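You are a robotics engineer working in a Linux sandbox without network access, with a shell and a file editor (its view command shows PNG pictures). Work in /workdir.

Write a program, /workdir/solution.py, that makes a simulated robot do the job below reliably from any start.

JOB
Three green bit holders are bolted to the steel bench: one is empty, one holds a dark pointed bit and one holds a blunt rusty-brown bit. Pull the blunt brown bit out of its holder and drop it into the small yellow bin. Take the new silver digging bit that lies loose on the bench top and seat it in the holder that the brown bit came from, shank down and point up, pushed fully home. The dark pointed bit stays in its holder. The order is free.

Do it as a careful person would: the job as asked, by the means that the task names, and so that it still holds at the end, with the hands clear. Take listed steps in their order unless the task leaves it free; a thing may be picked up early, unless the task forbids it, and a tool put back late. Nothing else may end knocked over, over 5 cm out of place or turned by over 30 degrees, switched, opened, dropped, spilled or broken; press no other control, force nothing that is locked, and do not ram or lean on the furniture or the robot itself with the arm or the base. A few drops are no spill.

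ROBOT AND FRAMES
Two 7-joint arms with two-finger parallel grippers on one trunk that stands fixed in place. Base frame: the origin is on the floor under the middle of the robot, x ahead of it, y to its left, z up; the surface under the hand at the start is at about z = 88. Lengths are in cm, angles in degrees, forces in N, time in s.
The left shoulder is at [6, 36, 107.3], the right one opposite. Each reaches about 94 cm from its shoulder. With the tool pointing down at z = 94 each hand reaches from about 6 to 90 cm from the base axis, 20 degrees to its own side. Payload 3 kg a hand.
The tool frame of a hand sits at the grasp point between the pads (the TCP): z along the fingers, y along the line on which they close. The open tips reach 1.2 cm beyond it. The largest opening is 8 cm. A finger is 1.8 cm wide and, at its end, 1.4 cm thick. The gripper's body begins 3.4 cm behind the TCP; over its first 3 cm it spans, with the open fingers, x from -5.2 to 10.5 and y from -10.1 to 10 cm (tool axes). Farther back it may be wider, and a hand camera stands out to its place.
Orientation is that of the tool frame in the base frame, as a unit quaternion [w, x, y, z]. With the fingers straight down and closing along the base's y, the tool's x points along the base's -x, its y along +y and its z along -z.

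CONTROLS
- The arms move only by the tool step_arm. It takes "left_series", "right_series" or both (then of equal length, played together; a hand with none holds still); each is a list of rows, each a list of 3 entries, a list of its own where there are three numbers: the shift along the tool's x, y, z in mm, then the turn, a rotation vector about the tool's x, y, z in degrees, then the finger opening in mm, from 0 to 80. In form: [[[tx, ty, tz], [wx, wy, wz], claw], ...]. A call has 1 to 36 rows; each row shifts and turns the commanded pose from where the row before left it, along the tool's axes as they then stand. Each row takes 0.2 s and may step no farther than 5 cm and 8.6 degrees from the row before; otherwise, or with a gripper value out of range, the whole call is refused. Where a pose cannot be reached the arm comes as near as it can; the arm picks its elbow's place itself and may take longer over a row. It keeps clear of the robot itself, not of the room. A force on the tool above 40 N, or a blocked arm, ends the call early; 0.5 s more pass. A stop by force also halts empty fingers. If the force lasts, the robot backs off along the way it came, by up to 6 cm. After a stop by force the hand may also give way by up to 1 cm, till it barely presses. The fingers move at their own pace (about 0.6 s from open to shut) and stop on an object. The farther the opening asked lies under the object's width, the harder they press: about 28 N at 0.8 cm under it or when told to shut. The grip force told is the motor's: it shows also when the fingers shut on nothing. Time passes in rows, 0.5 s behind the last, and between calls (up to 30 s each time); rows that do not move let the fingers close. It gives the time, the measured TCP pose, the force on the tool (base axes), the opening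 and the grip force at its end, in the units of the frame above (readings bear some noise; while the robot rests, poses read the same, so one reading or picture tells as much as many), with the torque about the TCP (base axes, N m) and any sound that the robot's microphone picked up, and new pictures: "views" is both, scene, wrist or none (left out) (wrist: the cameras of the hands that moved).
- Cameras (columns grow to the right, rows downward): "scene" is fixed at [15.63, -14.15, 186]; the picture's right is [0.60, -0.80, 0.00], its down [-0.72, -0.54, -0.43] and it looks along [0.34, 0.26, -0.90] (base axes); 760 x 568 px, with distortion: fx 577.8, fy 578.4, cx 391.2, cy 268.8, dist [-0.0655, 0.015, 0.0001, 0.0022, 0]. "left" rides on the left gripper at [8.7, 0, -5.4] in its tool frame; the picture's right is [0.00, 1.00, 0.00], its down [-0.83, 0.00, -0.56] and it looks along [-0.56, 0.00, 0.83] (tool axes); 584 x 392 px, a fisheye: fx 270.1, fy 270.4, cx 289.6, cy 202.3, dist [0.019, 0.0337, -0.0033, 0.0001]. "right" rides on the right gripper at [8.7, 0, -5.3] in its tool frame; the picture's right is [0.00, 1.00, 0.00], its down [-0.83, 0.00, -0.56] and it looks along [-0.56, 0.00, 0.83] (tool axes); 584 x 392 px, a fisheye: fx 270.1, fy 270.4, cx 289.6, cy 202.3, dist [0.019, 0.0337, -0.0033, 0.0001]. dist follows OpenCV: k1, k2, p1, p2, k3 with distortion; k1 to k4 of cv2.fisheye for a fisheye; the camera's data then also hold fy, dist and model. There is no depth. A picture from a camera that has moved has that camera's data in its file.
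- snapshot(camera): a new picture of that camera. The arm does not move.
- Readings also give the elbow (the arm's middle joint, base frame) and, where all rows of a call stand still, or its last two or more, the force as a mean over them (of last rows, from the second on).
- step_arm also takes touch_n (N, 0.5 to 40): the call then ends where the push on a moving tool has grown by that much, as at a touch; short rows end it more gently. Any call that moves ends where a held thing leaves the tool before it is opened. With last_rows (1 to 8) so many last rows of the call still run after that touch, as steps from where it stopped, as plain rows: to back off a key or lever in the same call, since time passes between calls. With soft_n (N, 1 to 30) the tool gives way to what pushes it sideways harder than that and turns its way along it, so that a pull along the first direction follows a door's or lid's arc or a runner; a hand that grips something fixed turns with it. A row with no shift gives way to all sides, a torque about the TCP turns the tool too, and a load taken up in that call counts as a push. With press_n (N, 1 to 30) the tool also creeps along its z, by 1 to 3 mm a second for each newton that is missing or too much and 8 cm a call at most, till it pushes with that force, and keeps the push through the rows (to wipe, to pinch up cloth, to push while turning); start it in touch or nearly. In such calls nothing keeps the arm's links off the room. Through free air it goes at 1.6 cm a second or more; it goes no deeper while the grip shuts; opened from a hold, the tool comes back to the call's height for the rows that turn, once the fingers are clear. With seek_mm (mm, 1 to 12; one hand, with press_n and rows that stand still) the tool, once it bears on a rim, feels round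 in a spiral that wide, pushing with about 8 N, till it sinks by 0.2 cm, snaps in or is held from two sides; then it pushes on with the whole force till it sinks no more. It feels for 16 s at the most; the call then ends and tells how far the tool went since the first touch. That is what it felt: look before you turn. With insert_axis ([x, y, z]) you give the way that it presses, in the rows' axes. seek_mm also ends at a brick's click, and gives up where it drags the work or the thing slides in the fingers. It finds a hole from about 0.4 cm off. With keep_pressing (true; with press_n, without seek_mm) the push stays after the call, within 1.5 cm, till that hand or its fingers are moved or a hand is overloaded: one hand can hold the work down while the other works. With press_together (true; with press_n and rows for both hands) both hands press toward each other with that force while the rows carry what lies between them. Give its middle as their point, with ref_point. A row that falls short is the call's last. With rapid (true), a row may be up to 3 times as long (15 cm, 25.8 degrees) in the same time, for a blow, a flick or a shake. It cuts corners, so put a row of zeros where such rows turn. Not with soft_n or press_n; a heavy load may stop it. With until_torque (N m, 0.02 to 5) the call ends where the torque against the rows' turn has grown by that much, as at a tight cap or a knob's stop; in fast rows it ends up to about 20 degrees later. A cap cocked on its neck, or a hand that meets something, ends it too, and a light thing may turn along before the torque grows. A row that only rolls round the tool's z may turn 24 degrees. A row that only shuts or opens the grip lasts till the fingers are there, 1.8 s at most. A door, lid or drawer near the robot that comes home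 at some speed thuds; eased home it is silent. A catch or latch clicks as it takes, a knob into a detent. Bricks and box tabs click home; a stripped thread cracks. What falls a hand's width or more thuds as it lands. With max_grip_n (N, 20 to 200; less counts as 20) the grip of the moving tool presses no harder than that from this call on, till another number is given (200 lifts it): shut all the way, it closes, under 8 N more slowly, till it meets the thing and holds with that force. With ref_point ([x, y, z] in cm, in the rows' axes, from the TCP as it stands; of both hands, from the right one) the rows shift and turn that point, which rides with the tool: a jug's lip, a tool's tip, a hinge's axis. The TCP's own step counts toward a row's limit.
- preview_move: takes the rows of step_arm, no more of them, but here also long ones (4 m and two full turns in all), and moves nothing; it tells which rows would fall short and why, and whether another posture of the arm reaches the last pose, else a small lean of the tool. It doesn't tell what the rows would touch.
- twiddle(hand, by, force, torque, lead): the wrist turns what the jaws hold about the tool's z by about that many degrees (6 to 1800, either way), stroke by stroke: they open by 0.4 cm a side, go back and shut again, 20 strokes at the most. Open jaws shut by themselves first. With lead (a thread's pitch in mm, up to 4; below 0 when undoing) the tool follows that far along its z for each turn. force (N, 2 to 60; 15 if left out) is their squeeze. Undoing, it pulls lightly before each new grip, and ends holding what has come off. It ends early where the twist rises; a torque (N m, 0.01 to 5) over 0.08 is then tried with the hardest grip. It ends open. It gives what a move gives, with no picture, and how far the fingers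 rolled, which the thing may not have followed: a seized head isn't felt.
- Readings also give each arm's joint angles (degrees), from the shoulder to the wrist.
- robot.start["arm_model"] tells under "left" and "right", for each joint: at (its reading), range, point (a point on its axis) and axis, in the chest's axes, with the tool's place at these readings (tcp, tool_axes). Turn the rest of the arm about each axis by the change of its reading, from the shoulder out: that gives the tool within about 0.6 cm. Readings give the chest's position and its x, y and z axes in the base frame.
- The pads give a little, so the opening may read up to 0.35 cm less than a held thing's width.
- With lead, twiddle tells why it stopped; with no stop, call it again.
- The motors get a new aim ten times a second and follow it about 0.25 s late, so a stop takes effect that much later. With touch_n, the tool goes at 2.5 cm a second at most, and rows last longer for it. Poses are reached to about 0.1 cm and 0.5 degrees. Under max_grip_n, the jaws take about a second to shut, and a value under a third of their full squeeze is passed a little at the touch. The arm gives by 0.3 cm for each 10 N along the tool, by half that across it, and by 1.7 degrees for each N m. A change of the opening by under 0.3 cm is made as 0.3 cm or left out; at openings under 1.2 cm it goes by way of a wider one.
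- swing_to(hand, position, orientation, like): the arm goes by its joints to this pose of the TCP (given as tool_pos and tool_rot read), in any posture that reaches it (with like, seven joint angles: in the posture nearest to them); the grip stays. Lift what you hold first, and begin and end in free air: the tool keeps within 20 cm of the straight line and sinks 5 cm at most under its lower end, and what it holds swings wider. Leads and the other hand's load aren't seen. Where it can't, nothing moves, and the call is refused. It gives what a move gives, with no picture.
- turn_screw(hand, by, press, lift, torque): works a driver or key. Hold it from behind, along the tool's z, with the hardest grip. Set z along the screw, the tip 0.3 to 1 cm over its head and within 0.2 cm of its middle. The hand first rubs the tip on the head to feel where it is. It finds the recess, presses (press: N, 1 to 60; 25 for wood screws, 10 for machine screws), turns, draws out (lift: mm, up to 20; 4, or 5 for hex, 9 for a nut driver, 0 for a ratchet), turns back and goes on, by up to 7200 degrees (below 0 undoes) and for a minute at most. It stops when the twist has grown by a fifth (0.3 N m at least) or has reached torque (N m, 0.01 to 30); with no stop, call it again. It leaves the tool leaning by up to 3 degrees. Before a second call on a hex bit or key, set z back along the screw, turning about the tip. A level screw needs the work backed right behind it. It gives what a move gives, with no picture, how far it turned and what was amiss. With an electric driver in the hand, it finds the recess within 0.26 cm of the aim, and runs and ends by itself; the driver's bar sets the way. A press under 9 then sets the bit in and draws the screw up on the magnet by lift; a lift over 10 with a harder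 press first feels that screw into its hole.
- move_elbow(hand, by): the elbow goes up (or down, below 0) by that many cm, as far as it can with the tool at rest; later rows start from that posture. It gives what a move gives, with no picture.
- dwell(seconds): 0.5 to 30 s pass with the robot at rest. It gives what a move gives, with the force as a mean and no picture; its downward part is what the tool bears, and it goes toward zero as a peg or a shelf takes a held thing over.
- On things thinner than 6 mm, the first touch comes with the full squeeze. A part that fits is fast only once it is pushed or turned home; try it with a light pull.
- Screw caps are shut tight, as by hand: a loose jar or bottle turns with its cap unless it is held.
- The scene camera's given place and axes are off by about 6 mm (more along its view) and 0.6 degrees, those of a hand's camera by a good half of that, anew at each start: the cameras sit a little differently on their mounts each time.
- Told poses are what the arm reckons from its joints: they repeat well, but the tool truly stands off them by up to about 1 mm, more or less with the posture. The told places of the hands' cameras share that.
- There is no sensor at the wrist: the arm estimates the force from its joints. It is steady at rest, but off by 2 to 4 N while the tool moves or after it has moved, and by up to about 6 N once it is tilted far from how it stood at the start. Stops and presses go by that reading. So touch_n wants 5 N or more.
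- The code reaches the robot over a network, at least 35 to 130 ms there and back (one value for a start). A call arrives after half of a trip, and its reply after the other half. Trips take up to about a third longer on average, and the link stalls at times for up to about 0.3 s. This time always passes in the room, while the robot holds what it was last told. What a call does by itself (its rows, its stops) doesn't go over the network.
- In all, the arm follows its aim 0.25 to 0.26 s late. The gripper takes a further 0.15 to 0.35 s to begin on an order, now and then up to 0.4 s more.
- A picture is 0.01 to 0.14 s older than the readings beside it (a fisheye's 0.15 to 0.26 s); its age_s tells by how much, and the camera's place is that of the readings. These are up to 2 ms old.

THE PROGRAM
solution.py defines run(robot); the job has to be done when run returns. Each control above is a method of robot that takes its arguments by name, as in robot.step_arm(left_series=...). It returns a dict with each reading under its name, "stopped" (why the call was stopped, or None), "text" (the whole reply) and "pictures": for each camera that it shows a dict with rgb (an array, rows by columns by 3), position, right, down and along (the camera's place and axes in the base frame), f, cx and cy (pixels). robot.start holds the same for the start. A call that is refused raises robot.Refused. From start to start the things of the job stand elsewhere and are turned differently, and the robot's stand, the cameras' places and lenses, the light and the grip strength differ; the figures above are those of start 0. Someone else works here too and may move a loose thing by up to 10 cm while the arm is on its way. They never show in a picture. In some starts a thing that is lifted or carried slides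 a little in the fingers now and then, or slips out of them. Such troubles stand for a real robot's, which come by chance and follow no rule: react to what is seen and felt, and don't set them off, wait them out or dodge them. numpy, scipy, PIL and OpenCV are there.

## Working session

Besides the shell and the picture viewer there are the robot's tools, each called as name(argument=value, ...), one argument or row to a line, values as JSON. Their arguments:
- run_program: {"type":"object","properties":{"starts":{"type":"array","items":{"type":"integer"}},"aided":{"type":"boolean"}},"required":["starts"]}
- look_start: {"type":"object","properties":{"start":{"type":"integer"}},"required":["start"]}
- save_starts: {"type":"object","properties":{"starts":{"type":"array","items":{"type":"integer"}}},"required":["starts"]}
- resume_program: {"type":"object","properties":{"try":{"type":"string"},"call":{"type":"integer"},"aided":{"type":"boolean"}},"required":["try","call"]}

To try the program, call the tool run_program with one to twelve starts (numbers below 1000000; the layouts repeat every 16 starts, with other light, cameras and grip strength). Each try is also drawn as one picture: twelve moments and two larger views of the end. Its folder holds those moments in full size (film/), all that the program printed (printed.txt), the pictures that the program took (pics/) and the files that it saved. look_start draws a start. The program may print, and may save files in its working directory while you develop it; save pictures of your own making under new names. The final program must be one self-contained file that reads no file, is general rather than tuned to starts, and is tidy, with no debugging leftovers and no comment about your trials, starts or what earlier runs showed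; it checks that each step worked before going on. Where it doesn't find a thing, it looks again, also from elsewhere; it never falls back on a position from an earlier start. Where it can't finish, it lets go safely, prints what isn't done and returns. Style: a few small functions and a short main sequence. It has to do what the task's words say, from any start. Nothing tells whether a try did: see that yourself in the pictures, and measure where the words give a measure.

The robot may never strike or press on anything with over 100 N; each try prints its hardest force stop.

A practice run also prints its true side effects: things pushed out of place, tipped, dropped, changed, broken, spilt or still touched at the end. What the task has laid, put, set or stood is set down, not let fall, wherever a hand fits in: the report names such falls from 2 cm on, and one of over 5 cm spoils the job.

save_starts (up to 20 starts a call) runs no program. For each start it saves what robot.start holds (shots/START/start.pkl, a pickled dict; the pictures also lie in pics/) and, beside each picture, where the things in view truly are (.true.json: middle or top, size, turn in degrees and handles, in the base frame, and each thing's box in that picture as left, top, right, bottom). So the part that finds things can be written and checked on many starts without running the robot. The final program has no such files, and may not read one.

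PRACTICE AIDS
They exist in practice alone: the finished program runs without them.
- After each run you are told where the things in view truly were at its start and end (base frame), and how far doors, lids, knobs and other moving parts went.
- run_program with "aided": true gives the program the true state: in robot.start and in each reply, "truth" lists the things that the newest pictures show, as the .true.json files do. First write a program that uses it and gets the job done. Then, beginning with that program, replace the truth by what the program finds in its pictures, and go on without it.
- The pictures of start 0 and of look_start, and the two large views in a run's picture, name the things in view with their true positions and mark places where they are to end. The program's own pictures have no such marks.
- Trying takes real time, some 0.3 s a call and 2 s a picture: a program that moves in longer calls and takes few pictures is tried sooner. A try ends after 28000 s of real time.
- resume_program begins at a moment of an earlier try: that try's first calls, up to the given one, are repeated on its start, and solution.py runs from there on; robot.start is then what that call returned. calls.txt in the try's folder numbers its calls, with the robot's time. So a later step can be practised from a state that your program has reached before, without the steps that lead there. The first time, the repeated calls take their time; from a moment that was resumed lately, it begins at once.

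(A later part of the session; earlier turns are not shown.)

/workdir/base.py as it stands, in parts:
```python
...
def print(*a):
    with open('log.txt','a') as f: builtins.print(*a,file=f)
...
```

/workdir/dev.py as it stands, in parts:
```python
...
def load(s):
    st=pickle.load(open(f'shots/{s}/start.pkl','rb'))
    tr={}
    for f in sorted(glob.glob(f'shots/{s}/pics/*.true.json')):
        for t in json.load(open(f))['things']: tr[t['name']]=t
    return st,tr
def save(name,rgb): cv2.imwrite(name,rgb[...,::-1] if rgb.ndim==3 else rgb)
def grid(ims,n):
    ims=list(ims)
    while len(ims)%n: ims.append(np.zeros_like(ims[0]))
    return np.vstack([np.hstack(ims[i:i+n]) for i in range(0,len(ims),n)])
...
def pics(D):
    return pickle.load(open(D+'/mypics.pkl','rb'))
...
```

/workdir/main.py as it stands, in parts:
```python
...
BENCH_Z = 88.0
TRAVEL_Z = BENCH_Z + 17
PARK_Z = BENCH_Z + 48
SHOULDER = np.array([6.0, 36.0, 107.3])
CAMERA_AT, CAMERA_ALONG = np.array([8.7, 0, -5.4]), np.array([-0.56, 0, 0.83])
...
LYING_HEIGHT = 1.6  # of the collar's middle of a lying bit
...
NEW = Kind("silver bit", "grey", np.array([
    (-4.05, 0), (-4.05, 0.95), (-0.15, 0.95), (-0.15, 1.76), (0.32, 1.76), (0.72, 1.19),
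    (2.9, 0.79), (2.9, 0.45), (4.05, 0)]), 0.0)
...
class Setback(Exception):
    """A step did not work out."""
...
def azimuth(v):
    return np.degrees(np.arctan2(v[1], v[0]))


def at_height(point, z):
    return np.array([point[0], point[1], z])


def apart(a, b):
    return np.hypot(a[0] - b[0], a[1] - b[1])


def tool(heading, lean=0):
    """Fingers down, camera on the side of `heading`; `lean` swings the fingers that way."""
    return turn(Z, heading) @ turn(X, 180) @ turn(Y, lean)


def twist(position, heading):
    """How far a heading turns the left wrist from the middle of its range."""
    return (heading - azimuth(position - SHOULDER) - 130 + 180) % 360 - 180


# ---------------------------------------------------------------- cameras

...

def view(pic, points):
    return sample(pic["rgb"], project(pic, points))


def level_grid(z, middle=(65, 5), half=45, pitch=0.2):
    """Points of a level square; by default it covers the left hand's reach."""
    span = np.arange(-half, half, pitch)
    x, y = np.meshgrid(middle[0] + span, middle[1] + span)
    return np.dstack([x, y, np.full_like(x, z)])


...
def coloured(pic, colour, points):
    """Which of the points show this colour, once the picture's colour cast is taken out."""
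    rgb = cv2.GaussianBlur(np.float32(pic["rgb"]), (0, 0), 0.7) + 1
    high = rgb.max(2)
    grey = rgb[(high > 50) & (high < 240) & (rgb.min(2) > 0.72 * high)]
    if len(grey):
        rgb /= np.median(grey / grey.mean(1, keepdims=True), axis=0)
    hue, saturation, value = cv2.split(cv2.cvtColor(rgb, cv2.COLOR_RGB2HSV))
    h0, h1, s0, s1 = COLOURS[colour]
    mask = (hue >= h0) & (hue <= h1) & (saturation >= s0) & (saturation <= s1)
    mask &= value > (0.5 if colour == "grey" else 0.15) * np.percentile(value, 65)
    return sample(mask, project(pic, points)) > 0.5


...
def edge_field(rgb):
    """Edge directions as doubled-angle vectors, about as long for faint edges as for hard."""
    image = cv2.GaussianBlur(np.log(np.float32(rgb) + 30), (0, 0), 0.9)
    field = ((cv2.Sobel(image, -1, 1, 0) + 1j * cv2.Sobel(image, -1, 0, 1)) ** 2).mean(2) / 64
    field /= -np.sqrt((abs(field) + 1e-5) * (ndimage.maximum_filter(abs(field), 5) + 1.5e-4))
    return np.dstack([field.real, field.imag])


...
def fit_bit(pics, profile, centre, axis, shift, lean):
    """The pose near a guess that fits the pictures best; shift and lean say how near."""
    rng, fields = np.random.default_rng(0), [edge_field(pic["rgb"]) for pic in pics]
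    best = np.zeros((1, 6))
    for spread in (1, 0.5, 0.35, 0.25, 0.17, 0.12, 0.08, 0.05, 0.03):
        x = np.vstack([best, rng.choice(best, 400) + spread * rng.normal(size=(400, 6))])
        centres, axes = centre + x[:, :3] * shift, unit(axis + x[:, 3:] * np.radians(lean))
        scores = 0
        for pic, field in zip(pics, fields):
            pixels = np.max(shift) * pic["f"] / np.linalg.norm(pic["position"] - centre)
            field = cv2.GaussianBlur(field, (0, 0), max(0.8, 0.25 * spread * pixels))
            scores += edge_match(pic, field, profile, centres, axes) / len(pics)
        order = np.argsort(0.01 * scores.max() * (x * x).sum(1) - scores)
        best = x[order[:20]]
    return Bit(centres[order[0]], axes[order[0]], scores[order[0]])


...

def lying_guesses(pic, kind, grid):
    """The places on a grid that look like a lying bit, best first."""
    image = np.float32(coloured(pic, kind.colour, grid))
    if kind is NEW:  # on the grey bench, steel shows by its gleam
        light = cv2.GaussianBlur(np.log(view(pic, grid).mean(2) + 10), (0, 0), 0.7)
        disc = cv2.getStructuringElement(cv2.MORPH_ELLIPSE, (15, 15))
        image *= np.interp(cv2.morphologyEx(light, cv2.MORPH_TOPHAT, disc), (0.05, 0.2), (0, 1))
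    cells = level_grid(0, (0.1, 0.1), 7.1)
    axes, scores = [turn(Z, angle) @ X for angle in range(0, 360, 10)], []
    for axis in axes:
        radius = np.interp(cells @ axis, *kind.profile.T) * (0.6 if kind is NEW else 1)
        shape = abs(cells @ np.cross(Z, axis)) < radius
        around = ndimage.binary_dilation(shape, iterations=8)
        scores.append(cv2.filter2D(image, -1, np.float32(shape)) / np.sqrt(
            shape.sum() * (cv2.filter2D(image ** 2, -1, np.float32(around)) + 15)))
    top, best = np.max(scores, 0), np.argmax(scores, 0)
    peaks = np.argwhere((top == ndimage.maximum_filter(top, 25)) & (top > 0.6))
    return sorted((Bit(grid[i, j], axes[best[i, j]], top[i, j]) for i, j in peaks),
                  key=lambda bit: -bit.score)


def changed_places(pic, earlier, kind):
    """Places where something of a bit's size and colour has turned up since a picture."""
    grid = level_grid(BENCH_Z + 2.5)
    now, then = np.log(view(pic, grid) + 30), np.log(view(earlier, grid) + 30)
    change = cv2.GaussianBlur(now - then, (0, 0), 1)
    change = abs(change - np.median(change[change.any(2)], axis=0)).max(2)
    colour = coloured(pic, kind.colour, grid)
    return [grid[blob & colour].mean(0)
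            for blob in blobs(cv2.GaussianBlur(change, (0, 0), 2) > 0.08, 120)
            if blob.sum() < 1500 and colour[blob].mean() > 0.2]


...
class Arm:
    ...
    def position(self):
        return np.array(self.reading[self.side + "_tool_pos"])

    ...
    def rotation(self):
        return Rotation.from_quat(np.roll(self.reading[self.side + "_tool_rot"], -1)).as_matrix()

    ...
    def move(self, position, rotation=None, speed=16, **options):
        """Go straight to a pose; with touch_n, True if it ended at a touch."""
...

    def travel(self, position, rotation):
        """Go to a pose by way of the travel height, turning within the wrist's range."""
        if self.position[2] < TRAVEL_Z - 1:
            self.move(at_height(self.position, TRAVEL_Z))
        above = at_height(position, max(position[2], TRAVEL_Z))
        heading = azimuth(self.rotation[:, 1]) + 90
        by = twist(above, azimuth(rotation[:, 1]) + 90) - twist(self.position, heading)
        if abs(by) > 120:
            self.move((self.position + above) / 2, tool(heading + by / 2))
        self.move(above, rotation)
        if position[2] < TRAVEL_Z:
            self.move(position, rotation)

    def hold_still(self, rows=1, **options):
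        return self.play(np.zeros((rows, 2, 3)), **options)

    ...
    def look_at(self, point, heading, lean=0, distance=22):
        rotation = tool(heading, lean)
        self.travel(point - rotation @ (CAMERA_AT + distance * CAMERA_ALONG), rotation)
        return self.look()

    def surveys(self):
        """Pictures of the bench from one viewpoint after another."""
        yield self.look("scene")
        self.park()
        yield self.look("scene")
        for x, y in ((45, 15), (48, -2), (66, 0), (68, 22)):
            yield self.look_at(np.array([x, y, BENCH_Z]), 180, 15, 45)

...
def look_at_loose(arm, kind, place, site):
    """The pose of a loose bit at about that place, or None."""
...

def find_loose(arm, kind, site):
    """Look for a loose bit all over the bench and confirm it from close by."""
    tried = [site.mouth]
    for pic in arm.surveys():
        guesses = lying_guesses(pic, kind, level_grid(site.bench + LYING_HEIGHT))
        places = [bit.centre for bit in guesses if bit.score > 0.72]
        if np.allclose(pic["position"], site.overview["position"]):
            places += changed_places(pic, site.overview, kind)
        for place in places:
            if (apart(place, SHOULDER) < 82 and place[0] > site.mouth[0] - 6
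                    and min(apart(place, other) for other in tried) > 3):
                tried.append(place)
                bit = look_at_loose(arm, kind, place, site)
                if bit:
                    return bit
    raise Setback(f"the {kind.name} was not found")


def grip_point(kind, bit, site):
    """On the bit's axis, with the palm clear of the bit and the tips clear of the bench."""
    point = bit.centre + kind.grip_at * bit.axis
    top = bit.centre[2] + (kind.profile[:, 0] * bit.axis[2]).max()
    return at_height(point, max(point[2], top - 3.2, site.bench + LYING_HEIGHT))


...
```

```bash
cd /workdir && python3 - <<'E'
s=open('main.py').read()
def rep(a,b):
    global s
    assert s.count(a)==1,(s.count(a),a)
    s=s.replace(a,b)
def between(a,b,t):
    global s
    i=s.index(a); j=s.index(b,i); s=s[:i]+t+s[j:]
rep('PARK_Z = BENCH_Z + 48','SURVEY_Z = BENCH_Z + 35\nPARK_Z = BENCH_Z + 48')
between('def lying_guesses','    cells = level_grid(0','''def gleam(pic, grid):
    """From 0 to 1: narrow grey things that are brighter than the bench round them."""
    grey = np.float32(coloured(pic, "grey", grid))
    light = blur(np.log(view(pic, grid).mean(2) + 10), 0.7)
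    disc = cv2.getStructuringElement(cv2.MORPH_ELLIPSE, (15, 15))
    ground = np.maximum(cv2.morphologyEx(light, cv2.MORPH_OPEN, disc),
                        blur(light * grey, 12) / (blur(grey, 12) + 1e-6))
    return grey * np.clip((light - ground) / 0.15, 0, 1)


def lying_guesses(pic, kind, grid):
    """The places on a grid that look like a lying bit, best first."""
    image = gleam(pic, grid) if kind is NEW else np.float32(coloured(pic, kind.colour, grid))
''')
rep('def view(pic, points):','''def blur(image, sigma):
    return cv2.GaussianBlur(image, (0, 0), sigma)


def view(pic, points):''')
rep('cv2.GaussianBlur(np.float32(pic["rgb"]), (0, 0), 0.7)','blur(np.float32(pic["rgb"]), 0.7)')
rep('cv2.GaussianBlur(np.log(np.float32(rgb) + 30), (0, 0), 0.9)','blur(np.log(np.float32(rgb) + 30), 0.9)')
rep('cv2.GaussianBlur(field, (0, 0), max(0.8, 0.25 * spread * pixels))','blur(field, max(0.8, 0.25 * spread * pixels))')
rep('cv2.GaussianBlur(now - then, (0, 0), 1)','blur(now - then, 1)')
rep('cv2.GaussianBlur(change, (0, 0), 2)','blur(change, 2)')
between('    def travel(self','    def hold_still','''    def travel(self, position, rotation):
        """Go up, across and down to a pose, turning within the wrist's range."""
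        above = at_height(position, max(position[2], self.position[2], TRAVEL_Z))
        if self.position[2] < above[2] - 2:
            self.move(at_height(self.position, above[2]))
        heading = azimuth(self.rotation[:, 1]) + 90
        by = twist(above, azimuth(rotation[:, 1]) + 90) - twist(self.position, heading)
        if abs(by) > 120:
            self.move((self.position + above) / 2, tool(heading + by / 2))
        if position[2] < above[2] - 2:
            self.move(above, rotation)
        self.move(position, rotation)

''')
between('def find_loose','def grip_point','''def find_loose(arm, kind, site):
    """Look for a loose bit all over the bench; confirm it from high up, then from close by."""
    level, tried = site.bench + LYING_HEIGHT, [site.mouth]
    for pic in arm.surveys():
        fresh = [] if pic["model"] == "fisheye" else changed_places(pic, site.overview, kind)
        for place in [bit.centre for bit in lying_guesses(pic, kind, level_grid(level))] + fresh:
            if not within_reach(place, site) or min(apart(place, old) for old in tried) < 3:
                continue
            tried.append(place)
            from_above = arm.look_at(place, 90, 15, 42)
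            if (lying_guesses(from_above, kind, level_grid(level, place, 7))
                    or any(apart(place, other) < 3 for other in fresh)):
                bit = look_at_loose(arm, kind, place, site)
                if bit:
                    return bit
    raise Setback(f"the {kind.name} was not found")


''')
rep("(top > 0.6))","(top > 0.7))")
rep('''# ---------------------------------------------------------------- cameras''','''def within_reach(place, site):
    return apart(place, SHOULDER) < 82 and place[0] > site.mouth[0] - 6 and place[1] < SHOULDER[1]


# ---------------------------------------------------------------- cameras''')
open('main.py','w').write(s)
E
python3 -c "
from main import *
r=tool(90,15); print(np.array([54,-14,89.6])-r@(CAMERA_AT+42*CAMERA_ALONG))"
cat main.py hook.py > solution.py
cat > brief.sh <<'E'
#!/bin/bash
# brief.sh PREFIX : condensed logs
for d in runs/$1_*; do echo "== $d"; grep -v "^[0-9.]*   pic" $d/log.txt | grep -v "^[0-9.]*   step.*\] $" | grep -v "changed_places \[\]\|pull_out None" | cut -c1-${2:-170}; done
E
chmod +x brief.sh
```

```text
[ 54.          -7.30978832 121.89187309]
```

run_program(
  starts=[14,3,15,12],
  aided=true,
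)

```text
start 14: the program crashed; ended at 475 s after 301 calls; force stops 0; side effects: none; picture: runs/008_start14/film.png
truly, at the start (base frame, cm): first bit holder middle [43.0, 7.0, 90.4], turned 90.0 degrees; blunt digging bit middle [43.0, 7.0, 92.4], turned 90.0 degrees; swarf bin middle [87.2, -5.8, 91.7], turned -71.0 degrees; new digging bit middle [64.0, -13.9, 89.6], turned -180.0 degrees; rivet press crank middle [55.0, -26.9, 110.3], turned to 0.0 degrees (shut 0.0, open 1130.0); rivet press ram middle [55.0, -32.0, 98.0], slid to 0.0 (shut 0.0, open 2.6); headed boom pin middle [44.0, -10.0, 95.7], slid to 0.0 (shut 0.0, open 1.2); part-worn digging bit middle [43.0, 15.5, 93.0], turned 90.0 degrees; third tooth nut middle [62.0, 22.0, 94.0], turned to 45.0 degrees (shut -1080.0, open 60.0); first tooth nut middle [62.0, -2.0, 94.0], turned to 45.0 degrees (shut -1080.0, open 60.0); second tooth nut middle [62.0, 10.0, 94.0], turned to 45.0 degrees (shut -1080.0, open 60.0); arbor press lever middle [54.4, -58.2, 134.4], turned to -0.0 degrees (shut 0.0, open 110.0); new spark plug middle [68.0, 40.0, 90.8], turned 90.0 degrees; joining pin middle [81.0, -20.0, 90.9], slid to 0.0 (shut 0.0, open 1.0); joining link middle [81.0, -20.0, 89.8], turned 90.0 degrees; hub bearing middle [79.0, -38.0, 93.3], slid to 0.0 (shut 0.0, open 1.5)
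truly, at the end (base frame, cm): first bit holder middle [43.0, 7.0, 90.4], turned 90.0 degrees; blunt digging bit middle [63.7, 49.8, 91.2], turned 144.0 degrees; swarf bin middle [87.2, -5.8, 91.7], turned -71.0 degrees; new digging bit middle [64.0, -13.9, 89.6], turned -180.0 degrees; arbor press lever middle [54.4, -58.2, 134.4], turned to -0.0 degrees (shut 0.0, open 110.0); rivet press crank middle [55.0, -26.9, 110.3], turned to 0.0 degrees (shut 0.0, open 1130.0); third tooth nut middle [62.0, 22.0, 94.0], turned to 45.0 degrees (shut -1080.0, open 60.0); second tooth nut middle [62.0, 10.0, 94.0], turned to 45.0 degrees (shut -1080.0, open 60.0)
truly, parts that move: rivet press crank turns from 0 (shut) to 1130 (open) degrees: 0 at the start, 0 to 0 on the way, 0 at the end; rivet press ram slides from 0 (shut) to 26 (open) mm: 0 at the start, 0 to 0 on the way, 0 at the end; headed boom pin slides from 0 (shut) to 12 (open) mm: 0 at the start, 0 to 0 on the way, 0 at the end; third tooth nut turns from -1080 (shut) to 60 (open) degrees: 45 at the start, 45 to 45 on the way, 45 at the end; first tooth nut turns from -1080 (shut) to 60 (open) degrees: 45 at the start, 45 to 45 on the way, 45 at the end; second tooth nut turns from -1080 (shut) to 60 (open) degrees: 45 at the start, 45 to 45 on the way, 45 at the end; arbor press lever turns from 0 (shut) to 110 (open) degrees: -0 at the start, -0 to -0 on the way, -0 at the end; joining pin slides from 0 (shut) to 10 (open) mm: 0 at the start, 0 to 0 on the way, 0 at the end
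Trying again: a place is out of reach.
Trying again: the brown bit is no longer where it was seen.
Trying again: the hand has no room round the brown bit.
Trying again: the hand has no room round the brown bit.
Trying again: the hand has no room round the brown bit.
Not done: a place is out of reach.
Traceback (most recent call last):
  File "solution.py", line 727, in run
    try: _run(_Proxy(robot))
         ~~~~^^^^^^^^^^^^^^^
  File "solution.py", line 685, in run
    arm.park()
    ~~~~~~~~^^
  File "solution.py", line 406, in park
    self.travel(np.array([32, 34 * side, PARK_Z]), tool(180))
    ~~~~~~~~~~~^^^^^^^^^^^^^^^^^^^^^^^^^^^^^^^^^^^^^^^^^^^^^^
  File "solution.py", line 384, in travel
    self.move(at_height(self.position, above[2]))
    ~~~~~~~~~^^^^^^^^^^^^^^^^^^^^^^^^^^^^^^^^^^^^
  File "solution.py", line 377, in move
    raise Setback(self.reading["stopped"] or "a place is out of reach")
<run_path>.Setback: a place is out of reach

start 3: the program ran to its end; ended at 171 s after 118 calls; force stops 0; side effects: none; picture: runs/008_start3/film.png
truly, at the start (base frame, cm): first bit holder middle [38.0, 7.0, 90.4], turned 90.0 degrees; blunt digging bit middle [38.0, 7.0, 92.4], turned 90.0 degrees; swarf bin middle [81.8, -4.4, 91.7], turned 162.0 degrees; new digging bit middle [59.0, -13.9, 89.6], turned -180.0 degrees; rivet press crank middle [50.0, -26.9, 110.3], turned to 0.0 degrees (shut 0.0, open 1130.0); third tooth nut middle [57.0, 22.0, 94.0], turned to 45.0 degrees (shut -1080.0, open 60.0); second tooth nut middle [57.0, 10.0, 94.0], turned to 45.0 degrees (shut -1080.0, open 60.0); new spark plug middle [63.0, 40.0, 90.8], turned 90.0 degrees; first tooth nut middle [57.0, -2.0, 94.0], turned to 45.0 degrees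 (shut -1080.0, open 60.0); joining pin middle [76.0, -20.0, 90.9], slid to 0.0 (shut 0.0, open 1.0); headed boom pin middle [39.0, -10.0, 95.7], slid to 0.0 (shut 0.0, open 1.2); joining link middle [76.0, -20.0, 89.8], turned 90.0 degrees; hub bearing middle [74.0, -38.0, 93.3], slid to 0.0 (shut 0.0, open 1.5); part-worn digging bit middle [38.0, 15.5, 93.0], turned 90.0 degrees; new oil filter middle [76.0, 47.0, 92.4], turned 90.0 degrees; arbor press lever middle [49.4, -58.2, 134.4], turned to -0.0 degrees (shut 0.0, open 110.0)
truly, at the end (base frame, cm): first bit holder middle [38.0, 7.0, 90.4], turned 90.0 degrees; blunt digging bit middle [80.5, -1.4, 90.0], turned 97.0 degrees; swarf bin middle [81.0, -4.1, 91.7], turned 163.0 degrees; new digging bit middle [38.2, 7.1, 93.3], turned 90.0 degrees; arbor press lever middle [49.4, -58.2, 134.4], turned to -0.0 degrees (shut 0.0, open 110.0); rivet press crank middle [50.0, -26.9, 110.3], turned to 0.0 degrees (shut 0.0, open 1130.0); arbor press ram middle [57.0, -64.0, 114.2], slid to -0.0 (shut 0.0, open 7.0)
truly, parts that move: rivet press crank turns from 0 (shut) to 1130 (open) degrees: 0 at the start, 0 to 0 on the way, 0 at the end; third tooth nut turns from -1080 (shut) to 60 (open) degrees: 45 at the start, 45 to 45 on the way, 45 at the end; second tooth nut turns from -1080 (shut) to 60 (open) degrees: 45 at the start, 45 to 45 on the way, 45 at the end; first tooth nut turns from -1080 (shut) to 60 (open) degrees: 45 at the start, 45 to 45 on the way, 45 at the end; joining pin slides from 0 (shut) to 10 (open) mm: 0 at the start, 0 to 0 on the way, 0 at the end; headed boom pin slides from 0 (shut) to 12 (open) mm: 0 at the start, 0 to 0 on the way, 0 at the end; hub bearing slides from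 0 (shut) to 15 (open) mm: 0 at the start, 0 to 0 on the way, 0 at the end; arbor press lever turns from 0 (shut) to 110 (open) degrees: -0 at the start, -0 to -0 on the way, -0 at the end
Trying again: a place is out of reach.
Done.

start 15: the program crashed; ended at 128 s after 100 calls; force stops 0; side effects: none; picture: runs/008_start15/film.png
truly, at the start (base frame, cm): first bit holder middle [33.0, 12.0, 90.4], turned 90.0 degrees; blunt digging bit middle [33.0, 12.0, 92.4], turned 90.0 degrees; swarf bin middle [73.1, 13.8, 91.7], turned -105.0 degrees; new digging bit middle [54.0, -8.9, 89.6], turned -180.0 degrees; rivet press crank middle [45.0, -21.9, 110.3], turned to 0.0 degrees (shut 0.0, open 1130.0); third tooth nut middle [52.0, 27.0, 94.0], turned to 45.0 degrees (shut -1080.0, open 60.0); second tooth nut middle [52.0, 15.0, 94.0], turned to 45.0 degrees (shut -1080.0, open 60.0); new spark plug middle [58.0, 45.0, 90.8], turned 90.0 degrees; part-worn digging bit middle [33.0, 20.5, 93.0], turned 90.0 degrees; new oil filter middle [71.0, 52.0, 92.4], turned 90.0 degrees; first tooth nut middle [52.0, 3.0, 94.0], turned to 45.0 degrees (shut -1080.0, open 60.0); arbor press lever middle [44.4, -53.2, 134.4], turned to -0.0 degrees (shut 0.0, open 110.0); hub bearing middle [69.0, -33.0, 93.3], slid to 0.0 (shut 0.0, open 1.5); headed boom pin middle [34.0, -5.0, 95.7], slid to 0.0 (shut 0.0, open 1.2); joining pin middle [71.0, -15.0, 90.9], slid to 0.0 (shut 0.0, open 1.0); joining link middle [71.0, -15.0, 89.8], turned 90.0 degrees
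truly, at the end (base frame, cm): first bit holder middle [33.0, 12.0, 90.4], turned 90.0 degrees; blunt digging bit middle [74.3, 13.6, 91.6], turned 72.0 degrees; swarf bin middle [73.1, 13.8, 91.7], turned -105.0 degrees; new digging bit middle [33.1, 12.0, 95.5], turned 83.0 degrees; part-worn digging bit middle [33.0, 20.5, 93.0], turned 90.0 degrees; headed boom pin middle [34.0, -5.0, 95.7], slid to 0.0 (shut 0.0, open 1.2); second tooth nut middle [52.0, 15.0, 94.0], turned to 45.0 degrees (shut -1080.0, open 60.0); first tooth nut middle [52.0, 3.0, 94.0], turned to 45.0 degrees (shut -1080.0, open 60.0); arbor press lever middle [44.4, -53.2, 134.4], turned to -0.0 degrees (shut 0.0, open 110.0); third tooth nut middle [52.0, 27.0, 94.0], turned to 45.0 degrees (shut -1080.0, open 60.0); rivet press crank middle [45.0, -21.9, 110.3], turned to 0.0 degrees (shut 0.0, open 1130.0); arbor press ram middle [52.0, -59.0, 114.2], slid to -0.0 (shut 0.0, open 7.0); rivet press ram middle [45.0, -27.0, 98.0], slid to 0.0 (shut 0.0, open 2.6); new spark plug middle [58.0, 45.0, 90.8], turned 90.0 degrees
truly, parts that move: rivet press crank turns from 0 (shut) to 1130 (open) degrees: 0 at the start, 0 to 0 on the way, 0 at the end; third tooth nut turns from -1080 (shut) to 60 (open) degrees: 45 at the start, 45 to 45 on the way, 45 at the end; second tooth nut turns from -1080 (shut) to 60 (open) degrees: 45 at the start, 45 to 45 on the way, 45 at the end; first tooth nut turns from -1080 (shut) to 60 (open) degrees: 45 at the start, 45 to 45 on the way, 45 at the end; arbor press lever turns from 0 (shut) to 110 (open) degrees: -0 at the start, -0 to -0 on the way, -0 at the end; hub bearing slides from 0 (shut) to 15 (open) mm: 0 at the start, 0 to 0 on the way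, 0 at the end; headed boom pin slides from 0 (shut) to 12 (open) mm: 0 at the start, 0 to 0 on the way, 0 at the end; joining pin slides from 0 (shut) to 10 (open) mm: 0 at the start, 0 to 0 on the way, 0 at the end
Trying again: a place is out of reach.
Trying again: a place is out of reach.
Trying again: a place is out of reach.
Trying again: a place is out of reach.
Trying again: a place is out of reach.
Not done: a place is out of reach.
Traceback (most recent call last):
  File "solution.py", line 727, in run
    try: _run(_Proxy(robot))
         ~~~~^^^^^^^^^^^^^^^
  File "solution.py", line 685, in run
    arm.park()
    ~~~~~~~~^^
  File "solution.py", line 406, in park
    self.travel(np.array([32, 34 * side, PARK_Z]), tool(180))
    ~~~~~~~~~~~^^^^^^^^^^^^^^^^^^^^^^^^^^^^^^^^^^^^^^^^^^^^^^
  File "solution.py", line 384, in travel
    self.move(at_height(self.position, above[2]))
    ~~~~~~~~~^^^^^^^^^^^^^^^^^^^^^^^^^^^^^^^^^^^^
  File "solution.py", line 377, in move
    raise Setback(self.reading["stopped"] or "a place is out of reach")
<run_path>.Setback: a place is out of reach

start 12: the program ran to its end; ended at 169 s after 120 calls; force stops 0; side effects: none; picture: runs/008_start12/film.png
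truly, at the start (base frame, cm): first bit holder middle [38.0, 7.0, 90.4], turned 90.0 degrees; blunt digging bit middle [38.0, 7.0, 92.4], turned 90.0 degrees; swarf bin middle [80.2, 5.8, 91.7], turned -68.0 degrees; new digging bit middle [59.0, -13.9, 89.6], turned -180.0 degrees; rivet press crank middle [50.0, -26.9, 110.3], turned to 0.0 degrees (shut 0.0, open 1130.0); headed boom pin middle [39.0, -10.0, 95.7], slid to 0.0 (shut 0.0, open 1.2); rivet press ram middle [50.0, -32.0, 98.0], slid to 0.0 (shut 0.0, open 2.6); first tooth nut middle [57.0, -2.0, 94.0], turned to 45.0 degrees (shut -1080.0, open 60.0); third tooth nut middle [57.0, 22.0, 94.0], turned to 45.0 degrees (shut -1080.0, open 60.0); part-worn digging bit middle [38.0, 15.5, 93.0], turned 90.0 degrees; second tooth nut middle [57.0, 10.0, 94.0], turned to 45.0 degrees (shut -1080.0, open 60.0); new spark plug middle [63.0, 40.0, 90.8], turned 90.0 degrees; joining pin middle [76.0, -20.0, 90.9], slid to 0.0 (shut 0.0, open 1.0); joining link middle [76.0, -20.0, 89.8], turned 90.0 degrees; hub bearing middle [74.0, -38.0, 93.3], slid to 0.0 (shut 0.0, open 1.5); used oil filter middle [60.0, 62.5, 98.9], turned 90.0 degrees
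truly, at the end (base frame, cm): first bit holder middle [38.0, 7.0, 90.4], turned 90.0 degrees; blunt digging bit middle [77.4, 5.7, 89.9], turned 41.0 degrees; swarf bin middle [80.1, 6.0, 91.7], turned -68.0 degrees; new digging bit middle [38.0, 7.0, 93.3], turned 94.0 degrees; arbor press lever middle [49.4, -58.2, 134.4], turned to -0.0 degrees (shut 0.0, open 110.0); rivet press crank middle [50.0, -26.9, 110.3], turned to 0.0 degrees (shut 0.0, open 1130.0); arbor press ram middle [57.0, -64.0, 114.2], slid to -0.0 (shut 0.0, open 7.0)
truly, parts that move: rivet press crank turns from 0 (shut) to 1130 (open) degrees: 0 at the start, 0 to 0 on the way, 0 at the end; headed boom pin slides from 0 (shut) to 12 (open) mm: 0 at the start, 0 to 0 on the way, 0 at the end; rivet press ram slides from 0 (shut) to 26 (open) mm: 0 at the start, 0 to 0 on the way, 0 at the end; first tooth nut turns from -1080 (shut) to 60 (open) degrees: 45 at the start, 45 to 45 on the way, 45 at the end; third tooth nut turns from -1080 (shut) to 60 (open) degrees: 45 at the start, 45 to 45 on the way, 45 at the end; second tooth nut turns from -1080 (shut) to 60 (open) degrees: 45 at the start, 45 to 45 on the way, 45 at the end; joining pin slides from 0 (shut) to 10 (open) mm: 0 at the start, 0 to 0 on the way, 0 at the end; hub bearing slides from 0 (shut) to 15 (open) mm: 0 at the start, 0 to 0 on the way, 0 at the end
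Trying again: a place is out of reach.
Done.
```

```bash
cd /workdir && for s in 14 3 12; do echo == $s; grep -A22 pull_out runs/008_start$s/log.txt | head -24| cut -c1-150 | sed 's/F \[[^]]*\]//'; done; echo; grep -B16 -A14 insert runs/008_start15/log.txt | cut -c1-190
```

```text
== 14
53.0 pull_out None
54.2   step l 3 {} [43.06, 7.05, 105.99]  w 3.2 q [37, -12, 1, 134, 0, 58, -143] 
58.4   step l 14 {} [85.32, -5.8, 106.09]  w 3.2 q [23, 51, 6, 66, -12, 8, -172] 
59.6   pic 8 left
59.6 find_bin None ([87.2, -5.8, 91.7], -71.0, 0)
60.9   pic 9 scene
60.9 find_bin None ([87.2, -5.8, 91.7], -71.0, 0)
63.7   step l 10 {} [85.13, -5.69, 127.91]  w 3.2 q [25, 53, 8, 30, -8, 41, -178] 
64.8   pic 10 scene
64.8 free_spot [63.8  49.8  88.31]
69.7   step l 19 {} [63.66, 49.67, 128.11]  w 3.2 q [1, 9, -17, 76, 3, 95, -141] 
72.3   step l 10 {} [63.79, 49.93, 98.31]  w 3.2 q [4, 14, -19, 115, 5, 52, -144] 
75.9   step l 22 {'touch_n': 6} [63.72, 49.96, 93.41]  w 3.2 q [3, 18, -18, 117, 7, 46, -145] stopped in row 15 (left hand): the for
77.4   step l 2 {} [63.7, 49.82, 93.39]  w 5.5 q [3, 18, -17, 117, 7, 46, -145] 
77.4 set_down None
78.4   step l 2 {} [63.7, 49.82, 93.4]  w 5.5 q [3, 18, -17, 117, 7, 46, -145] 
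79.5   pic 11 scene
79.5 find_bin [86.78 -6.44 88.  ] ([87.2, -5.8, 91.7], -71.0, 0)
81.4   step l 4 {} [63.72, 49.88, 105.89]  w 5.5 q [4, 9, -18, 110, 3, 62, -142] 
86.1   step l 19 {} [85.39, -5.67, 105.94]  w 5.5 q [23, 51, 6, 66, -13, 8, -171] 
87.3   pic 12 left
87.3 find_bin [87.73 -5.59 88.  ] ([87.2, -5.8, 91.7], -71.0, 0)
87.3 lies_in_bin False ([63.7, 49.8, 91.2], 144.0, 0) ([87.2, -5.8, 91.7], -71.0, 0)
== 3
50.6 pull_out None
51.8   step l 3 {} [37.99, 7.15, 105.96]  w 3.2 q [43, -19, -1, 141, -1, 59, -138] 
55.3   step l 14 {} [81.01, -4.03, 106.13]  w 3.2 q [28, 42, 0, 72, 0, 29, -180] 
56.4   pic 8 left
56.4 find_bin [81.6 -4.9 88. ] ([81.8, -4.4, 91.7], 162.0, 0)
60.1   step l 3 {'touch_n': 10} [80.5, -4.29, 98.71]  w 3.2 q [28, 46, 1, 76, -1, 21, -179] 
61.4   step l 2 {} [80.51, -4.29, 98.72]  w 5.5 q [28, 46, 1, 76, -1, 21, -179] 
62.6   step l 3 {} [80.55, -4.35, 105.88]  w 5.5 q [27, 41, 2, 74, -2, 29, -178] 
63.5   step l 1 {} [80.56, -4.31, 106.09]  w 5.5 q [27, 41, 2, 73, -2, 30, -179] 
64.6   pic 9 left
64.6 find_bin [80.69 -4.66 88.  ] ([81.0, -4.1, 91.7], 163.0, 0)
64.6 lies_in_bin True ([80.5, -1.4, 90.0], 97.0, 89) ([81.0, -4.1, 91.7], 163.0, 0)
65.9   pic 10 scene
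65.9 changed_places [[48.13  7.87 90.5 ]]
65.9 lying_guesses [Bit([ 59.4  -14.    89.93] [0. 1. 0.] 0.87), Bit([59.4   3.6  89.93] [ 0.64 -0.77  0.  ] 0.76), Bit([99.8   1.   89.93] [-0.17 -0.
68.8   step l 6 {} [80.57, -4.32, 122.22]  w 5.5 q [28, 42, 2, 48, -1, 54, -179] 
70.3   step l 10 {} [77.32, -4.77, 122.12]  w 5.5 q [32, 52, -3, 25, -3, 78, -157] 
70.3 pick_up SETBACK a place is out of reach
71.3   step l 2 {} [77.3, -4.76, 122.17]  w 5.5 q [32, 52, -3, 25, -3, 78, -157] 
74.9   step l 13 {} [38.79, 7.08, 122.17]  w 5.5 q [44, -22, -2, 120, -1, 82, -138] 
76.7   step l 6 {} [38.77, 7.02, 103.68]  w 5.5 q [43, -16, -2, 142, 0, 55, -138] 
77.8   pic 11 left
80.8   step l 12 {} [38.05, 7.84, 103.72]  w 5.5 q [31, -19, 10, 144, 4, 55, -52] 
== 12
49.5 pull_out None
50.7   step l 3 {} [38.0, 6.96, 105.96]  w 3.2 q [44, -19, -1, 141, 0, 58, -138] 
53.9   step l 13 {} [78.87, 5.34, 105.97]  w 3.2 q [26, 36, -5, 74, 3, 52, -181] 
54.9   pic 8 left
54.9 find_bin [80.72  6.26 88.  ] ([80.2, 5.8, 91.7], -68.0, 0)
55.8   step l 1 {} [80.09, 6.5, 105.99]  w 3.2 q [27, 36, -7, 74, 6, 49, -183] 
56.9   pic 9 left
56.9 find_bin [80.78  6.24 88.  ] ([80.2, 5.8, 91.7], -68.0, 0)
61.1   step l 3 {'touch_n': 10} [80.16, 6.46, 97.09]  w 3.2 q [26, 41, -5, 79, 5, 39, -183] 
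62.5   step l 2 {} [80.16, 6.47, 97.1]  w 5.51 q [26, 41, -5, 79, 5, 39, -184] 
63.6   step l 3 {} [80.16, 6.46, 105.97]  w 5.51 q [26, 37, -7, 74, 6, 49, -183] 
64.4   step l 1 {} [80.04, 6.47, 106.03]  w 5.51 q [27, 36, -7, 75, 5, 48, -182] 
65.5   pic 10 left
65.5 find_bin [80.7  6.4 88. ] ([80.1, 6.0, 91.7], -68.0, 0)
65.5 lies_in_bin True ([77.4, 5.7, 89.9], 41.0, 81) ([80.1, 6.0, 91.7], -68.0, 0)
66.7   pic 11 scene
66.7 changed_places [[33.69 36.41 90.5 ], [50.09 17.72 90.5 ]]
66.7 lying_guesses [Bit([ 58.2  -15.    90.04] [0. 1. 0.] 0.82), Bit([58.8  -5.8  90.04] [ 0.87 -0.5   0.  ] 0.75), Bit([ 62.8  -12.    90.04] [-0.87 
69.4   step l 6 {} [80.17, 6.62, 122.37]  w 5.51 q [24, 41, -5, 42, 4, 76, -181] 
71.1   step l 9 {} [75.09, 3.38, 122.22]  w 5.51 q [29, 47, -8, 28, 3, 94, -148] 
71.1 pick_up SETBACK a place is out of reach
72.1   step l 2 {} [75.09, 3.39, 122.21]  w 5.51 q [29, 47, -8, 28, 3, 94, -148] 
75.3   step l 12 {} [38.77, 6.83, 122.1]  w 5.51 q [43, -22, -1, 120, 0, 82, -138] 

98.5   step l 2 {} [54.1, -8.98, 90.0] F [0.7, -0.8, 0.5] w 3.48 q [60, 32, -18, 102, 13, 49, -54] 
99.6   step l 3 {} [54.1, -8.98, 93.93] F [-0.4, 0.2, -2.2] w 3.48 q [61, 29, -21, 101, 12, 53, -54] 
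99.6 pick_up Bit([0.02 0.   0.22] [ 1.    0.   -0.01] 0.42) ([54.0, -8.9, 93.5], -180.0, 89)
101.0   step l 4 {} [54.18, -8.93, 105.09] F [0.3, 0.4, -3.0] w 3.48 q [61, 22, -21, 94, 8, 66, -52] 
105.0   step l 16 {} [33.22, 11.71, 104.91] F [-0.1, 0.0, -2.5] w 3.46 q [66, -30, 5, 174, -103, 76, -33] 
105.9   step l 2 {} [33.05, 11.88, 102.5] F [-1.5, 0.3, -1.8] w 3.46 q [45, -27, 28, 174, -101, 70, -26] 
107.0   pic 17 left
107.0 look_in_hand Bit([-0.09  0.05  0.3 ] [ 1.   -0.   -0.01] 0.47) true in tool [-0.03 -0.03  0.36] (83.0, 1)
108.8   step l 4 {} [32.67, 12.08, 98.86] F [-1.6, 1.3, -2.6] w 3.46 q [44, -17, 31, 173, -103, 75, -19] 
109.9   pic 18 left
109.9 look_in_hand Bit([-0.13  0.06  0.29] [ 1. -0.  0.] 0.46) true in tool [-0.02  0.02  0.36] (83.0, 1)
111.2   step l 1 {} [32.75, 12.04, 97.93] F [-0.1, 1.1, -2.2] w 3.46 q [44, -14, 32, 172, -103, 78, -17] 
113.5   step l 9 {'touch_n': 8} [32.78, 11.97, 95.5] F [0.8, -1.5, 0.0] w 3.46 q [43, -5, 32, 171, -104, 84, -13] 
114.6   pic 19 left
114.6 look_in_hand Bit([-0.14  0.07  0.28] [ 1.   -0.01  0.02] 0.45) true in tool [ 0.   -0.03  0.32] (83.0, 1)
116.3   step l 2 {} [32.79, 12.04, 95.46] F [-1.0, 0.4, -0.6] w 5.46 q [43, -5, 32, 171, -104, 84, -12] 
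116.3 insert None ([33.1, 12.0, 95.5], 83.0, 1)
117.2   step l 3 {} [32.78, 12.02, 101.21] F [-2.4, 0.3, -0.8] w 5.46 q [47, -23, 28, 174, -101, 73, -24] 
118.2   step l 2 {} [32.76, 12.04, 101.22] F [-1.9, -0.5, -0.7] w 5.46 q [47, -23, 28, 174, -101, 73, -24] 
118.9   step l 2 {} [32.76, 12.04, 101.21] F [-2.0, -0.5, -0.7] w 5.46 q [47, -23, 28, 174, -101, 73, -24] 
119.9   step l 2 {} [32.76, 12.04, 101.22] F [-1.9, -0.5, -0.6] w 5.46 q [47, -23, 28, 174, -101, 73, -24] 
120.6   step l 2 {} [32.76, 12.04, 101.21] F [-1.9, -0.6, -0.5] w 5.46 q [47, -23, 28, 174, -101, 73, -24] 
121.6   step l 2 {} [32.76, 12.04, 101.21] F [-1.9, -0.5, -0.6] w 5.46 q [47, -23, 28, 174, -101, 73, -24] 
122.4   step l 2 {} [32.76, 12.04, 101.21] F [-1.9, -0.6, -0.7] w 5.46 q [47, -23, 28, 174, -101, 73, -24] 
123.3   step l 2 {} [32.76, 12.04, 101.21] F [-1.9, -0.6, -0.6] w 5.46 q [47, -23, 28, 174, -101, 73, -24] 
124.1   step l 2 {} [32.76, 12.04, 101.21] F [-1.8, -0.5, -0.6] w 5.46 q [47, -23, 28, 174, -101, 73, -24] 
125.0   step l 2 {} [32.76, 12.04, 101.21] F [-1.8, -0.4, -0.5] w 5.46 q [47, -23, 28, 174, -101, 73, -24] 
125.8   step l 2 {} [32.76, 12.04, 101.21] F [-1.9, -0.4, -0.6] w 5.46 q [47, -23, 28, 174, -101, 73, -24] 
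126.8   step l 2 {} [32.76, 12.04, 101.21] F [-1.8, -0.5, -0.6] w 5.46 q [47, -23, 28, 174, -101, 73, -24] 
127.5   step l 11 {} [32.77, 12.04, 101.22] F [-1.9, -0.5, -0.5] w 5.46 q [47, -23, 28, 174, -101, 73, -24] 
```

```bash
cd /workdir && python3 -c "
from dev import *
st,_=load(0)
import pprint; pprint.pprint(st['arm_model']['left'],width=200,compact=True); print([k for k in st])"
```

```text
{'at': [7.52, -16.33, 7.34, 109.62, 2.07, 86.62, 14.47],
 'axis': [[0.0, 0.0, -1.0], [0.1309, 0.9914, 0.0], [0.2787, -0.0368, -0.9597], [0.2514, 0.9672, 0.0359], [-0.9667, 0.2491, 0.0597], [0.2495, 0.9684, -0.0002], [0.0007, 0.0, 1.0]],
 'point': [[6.0, 36.0, 0.0], [6.0, 36.0, 0.0], [-2.81, 37.16, 30.33], [4.84, 35.09, 32.63], [42.36, 25.12, 38.57], [42.36, 25.12, 38.57], [50.87, 22.92, 27.86]],
 'range': [[-164.0, 164.0], [-99.0, 99.0], [-164.0, 164.0], [6.0, 174.0], [-164.0, 164.0], [-33.0, 179.0], [-209.0, 119.0]],
 'slides': [False, False, False, False, False, False, False],
 'tcp': [50.87, 22.92, 17.86],
 'tool_axes': [[-1.0, -0.0005, 0.0007], [-0.0005, 1.0, 0.0], [-0.0007, 0.0, -1.0]]}
['stopped', 'text', 'clock', 'left_tool_pos', 'left_tool_rot', 'left_wrist_force', 'left_ft_torque', 'left_width', 'left_grip_force', 'left_joint angles', 'left_elbow', 'right_tool_pos', 'right_tool_rot', 'right_wrist_force', 'right_ft_torque', 'right_width', 'right_grip_force', 'right_joint angles', 'right_elbow', 'chest position', 'chest axes', 'pictures', 'arm_model']
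```

```bash
cd /workdir && python3 -c "
from dev import *
ims=[]
for s,I in ((14,(7,8,9,12)),(3,(7,8,9,10)),(12,(8,9,10,11)),(15,(7,8,9,10))):
    P=pics(f'runs/008_start{s}'); ims+=[cv2.resize(P[i]['rgb'],(468,314),interpolation=cv2.INTER_AREA) for i in I]
save('v/a.png',grid(ims,4))
print(P[8]['truth']['swarf bin'])"
```

```text
{'name': 'swarf bin', 'centre': [73.1, 13.8, 91.7], 'size': [10.5, 14.0, 7.5], 'yaw': -105.0, 'tilt': 0, 'foot_top_z': [88.0, 95.5]}
```

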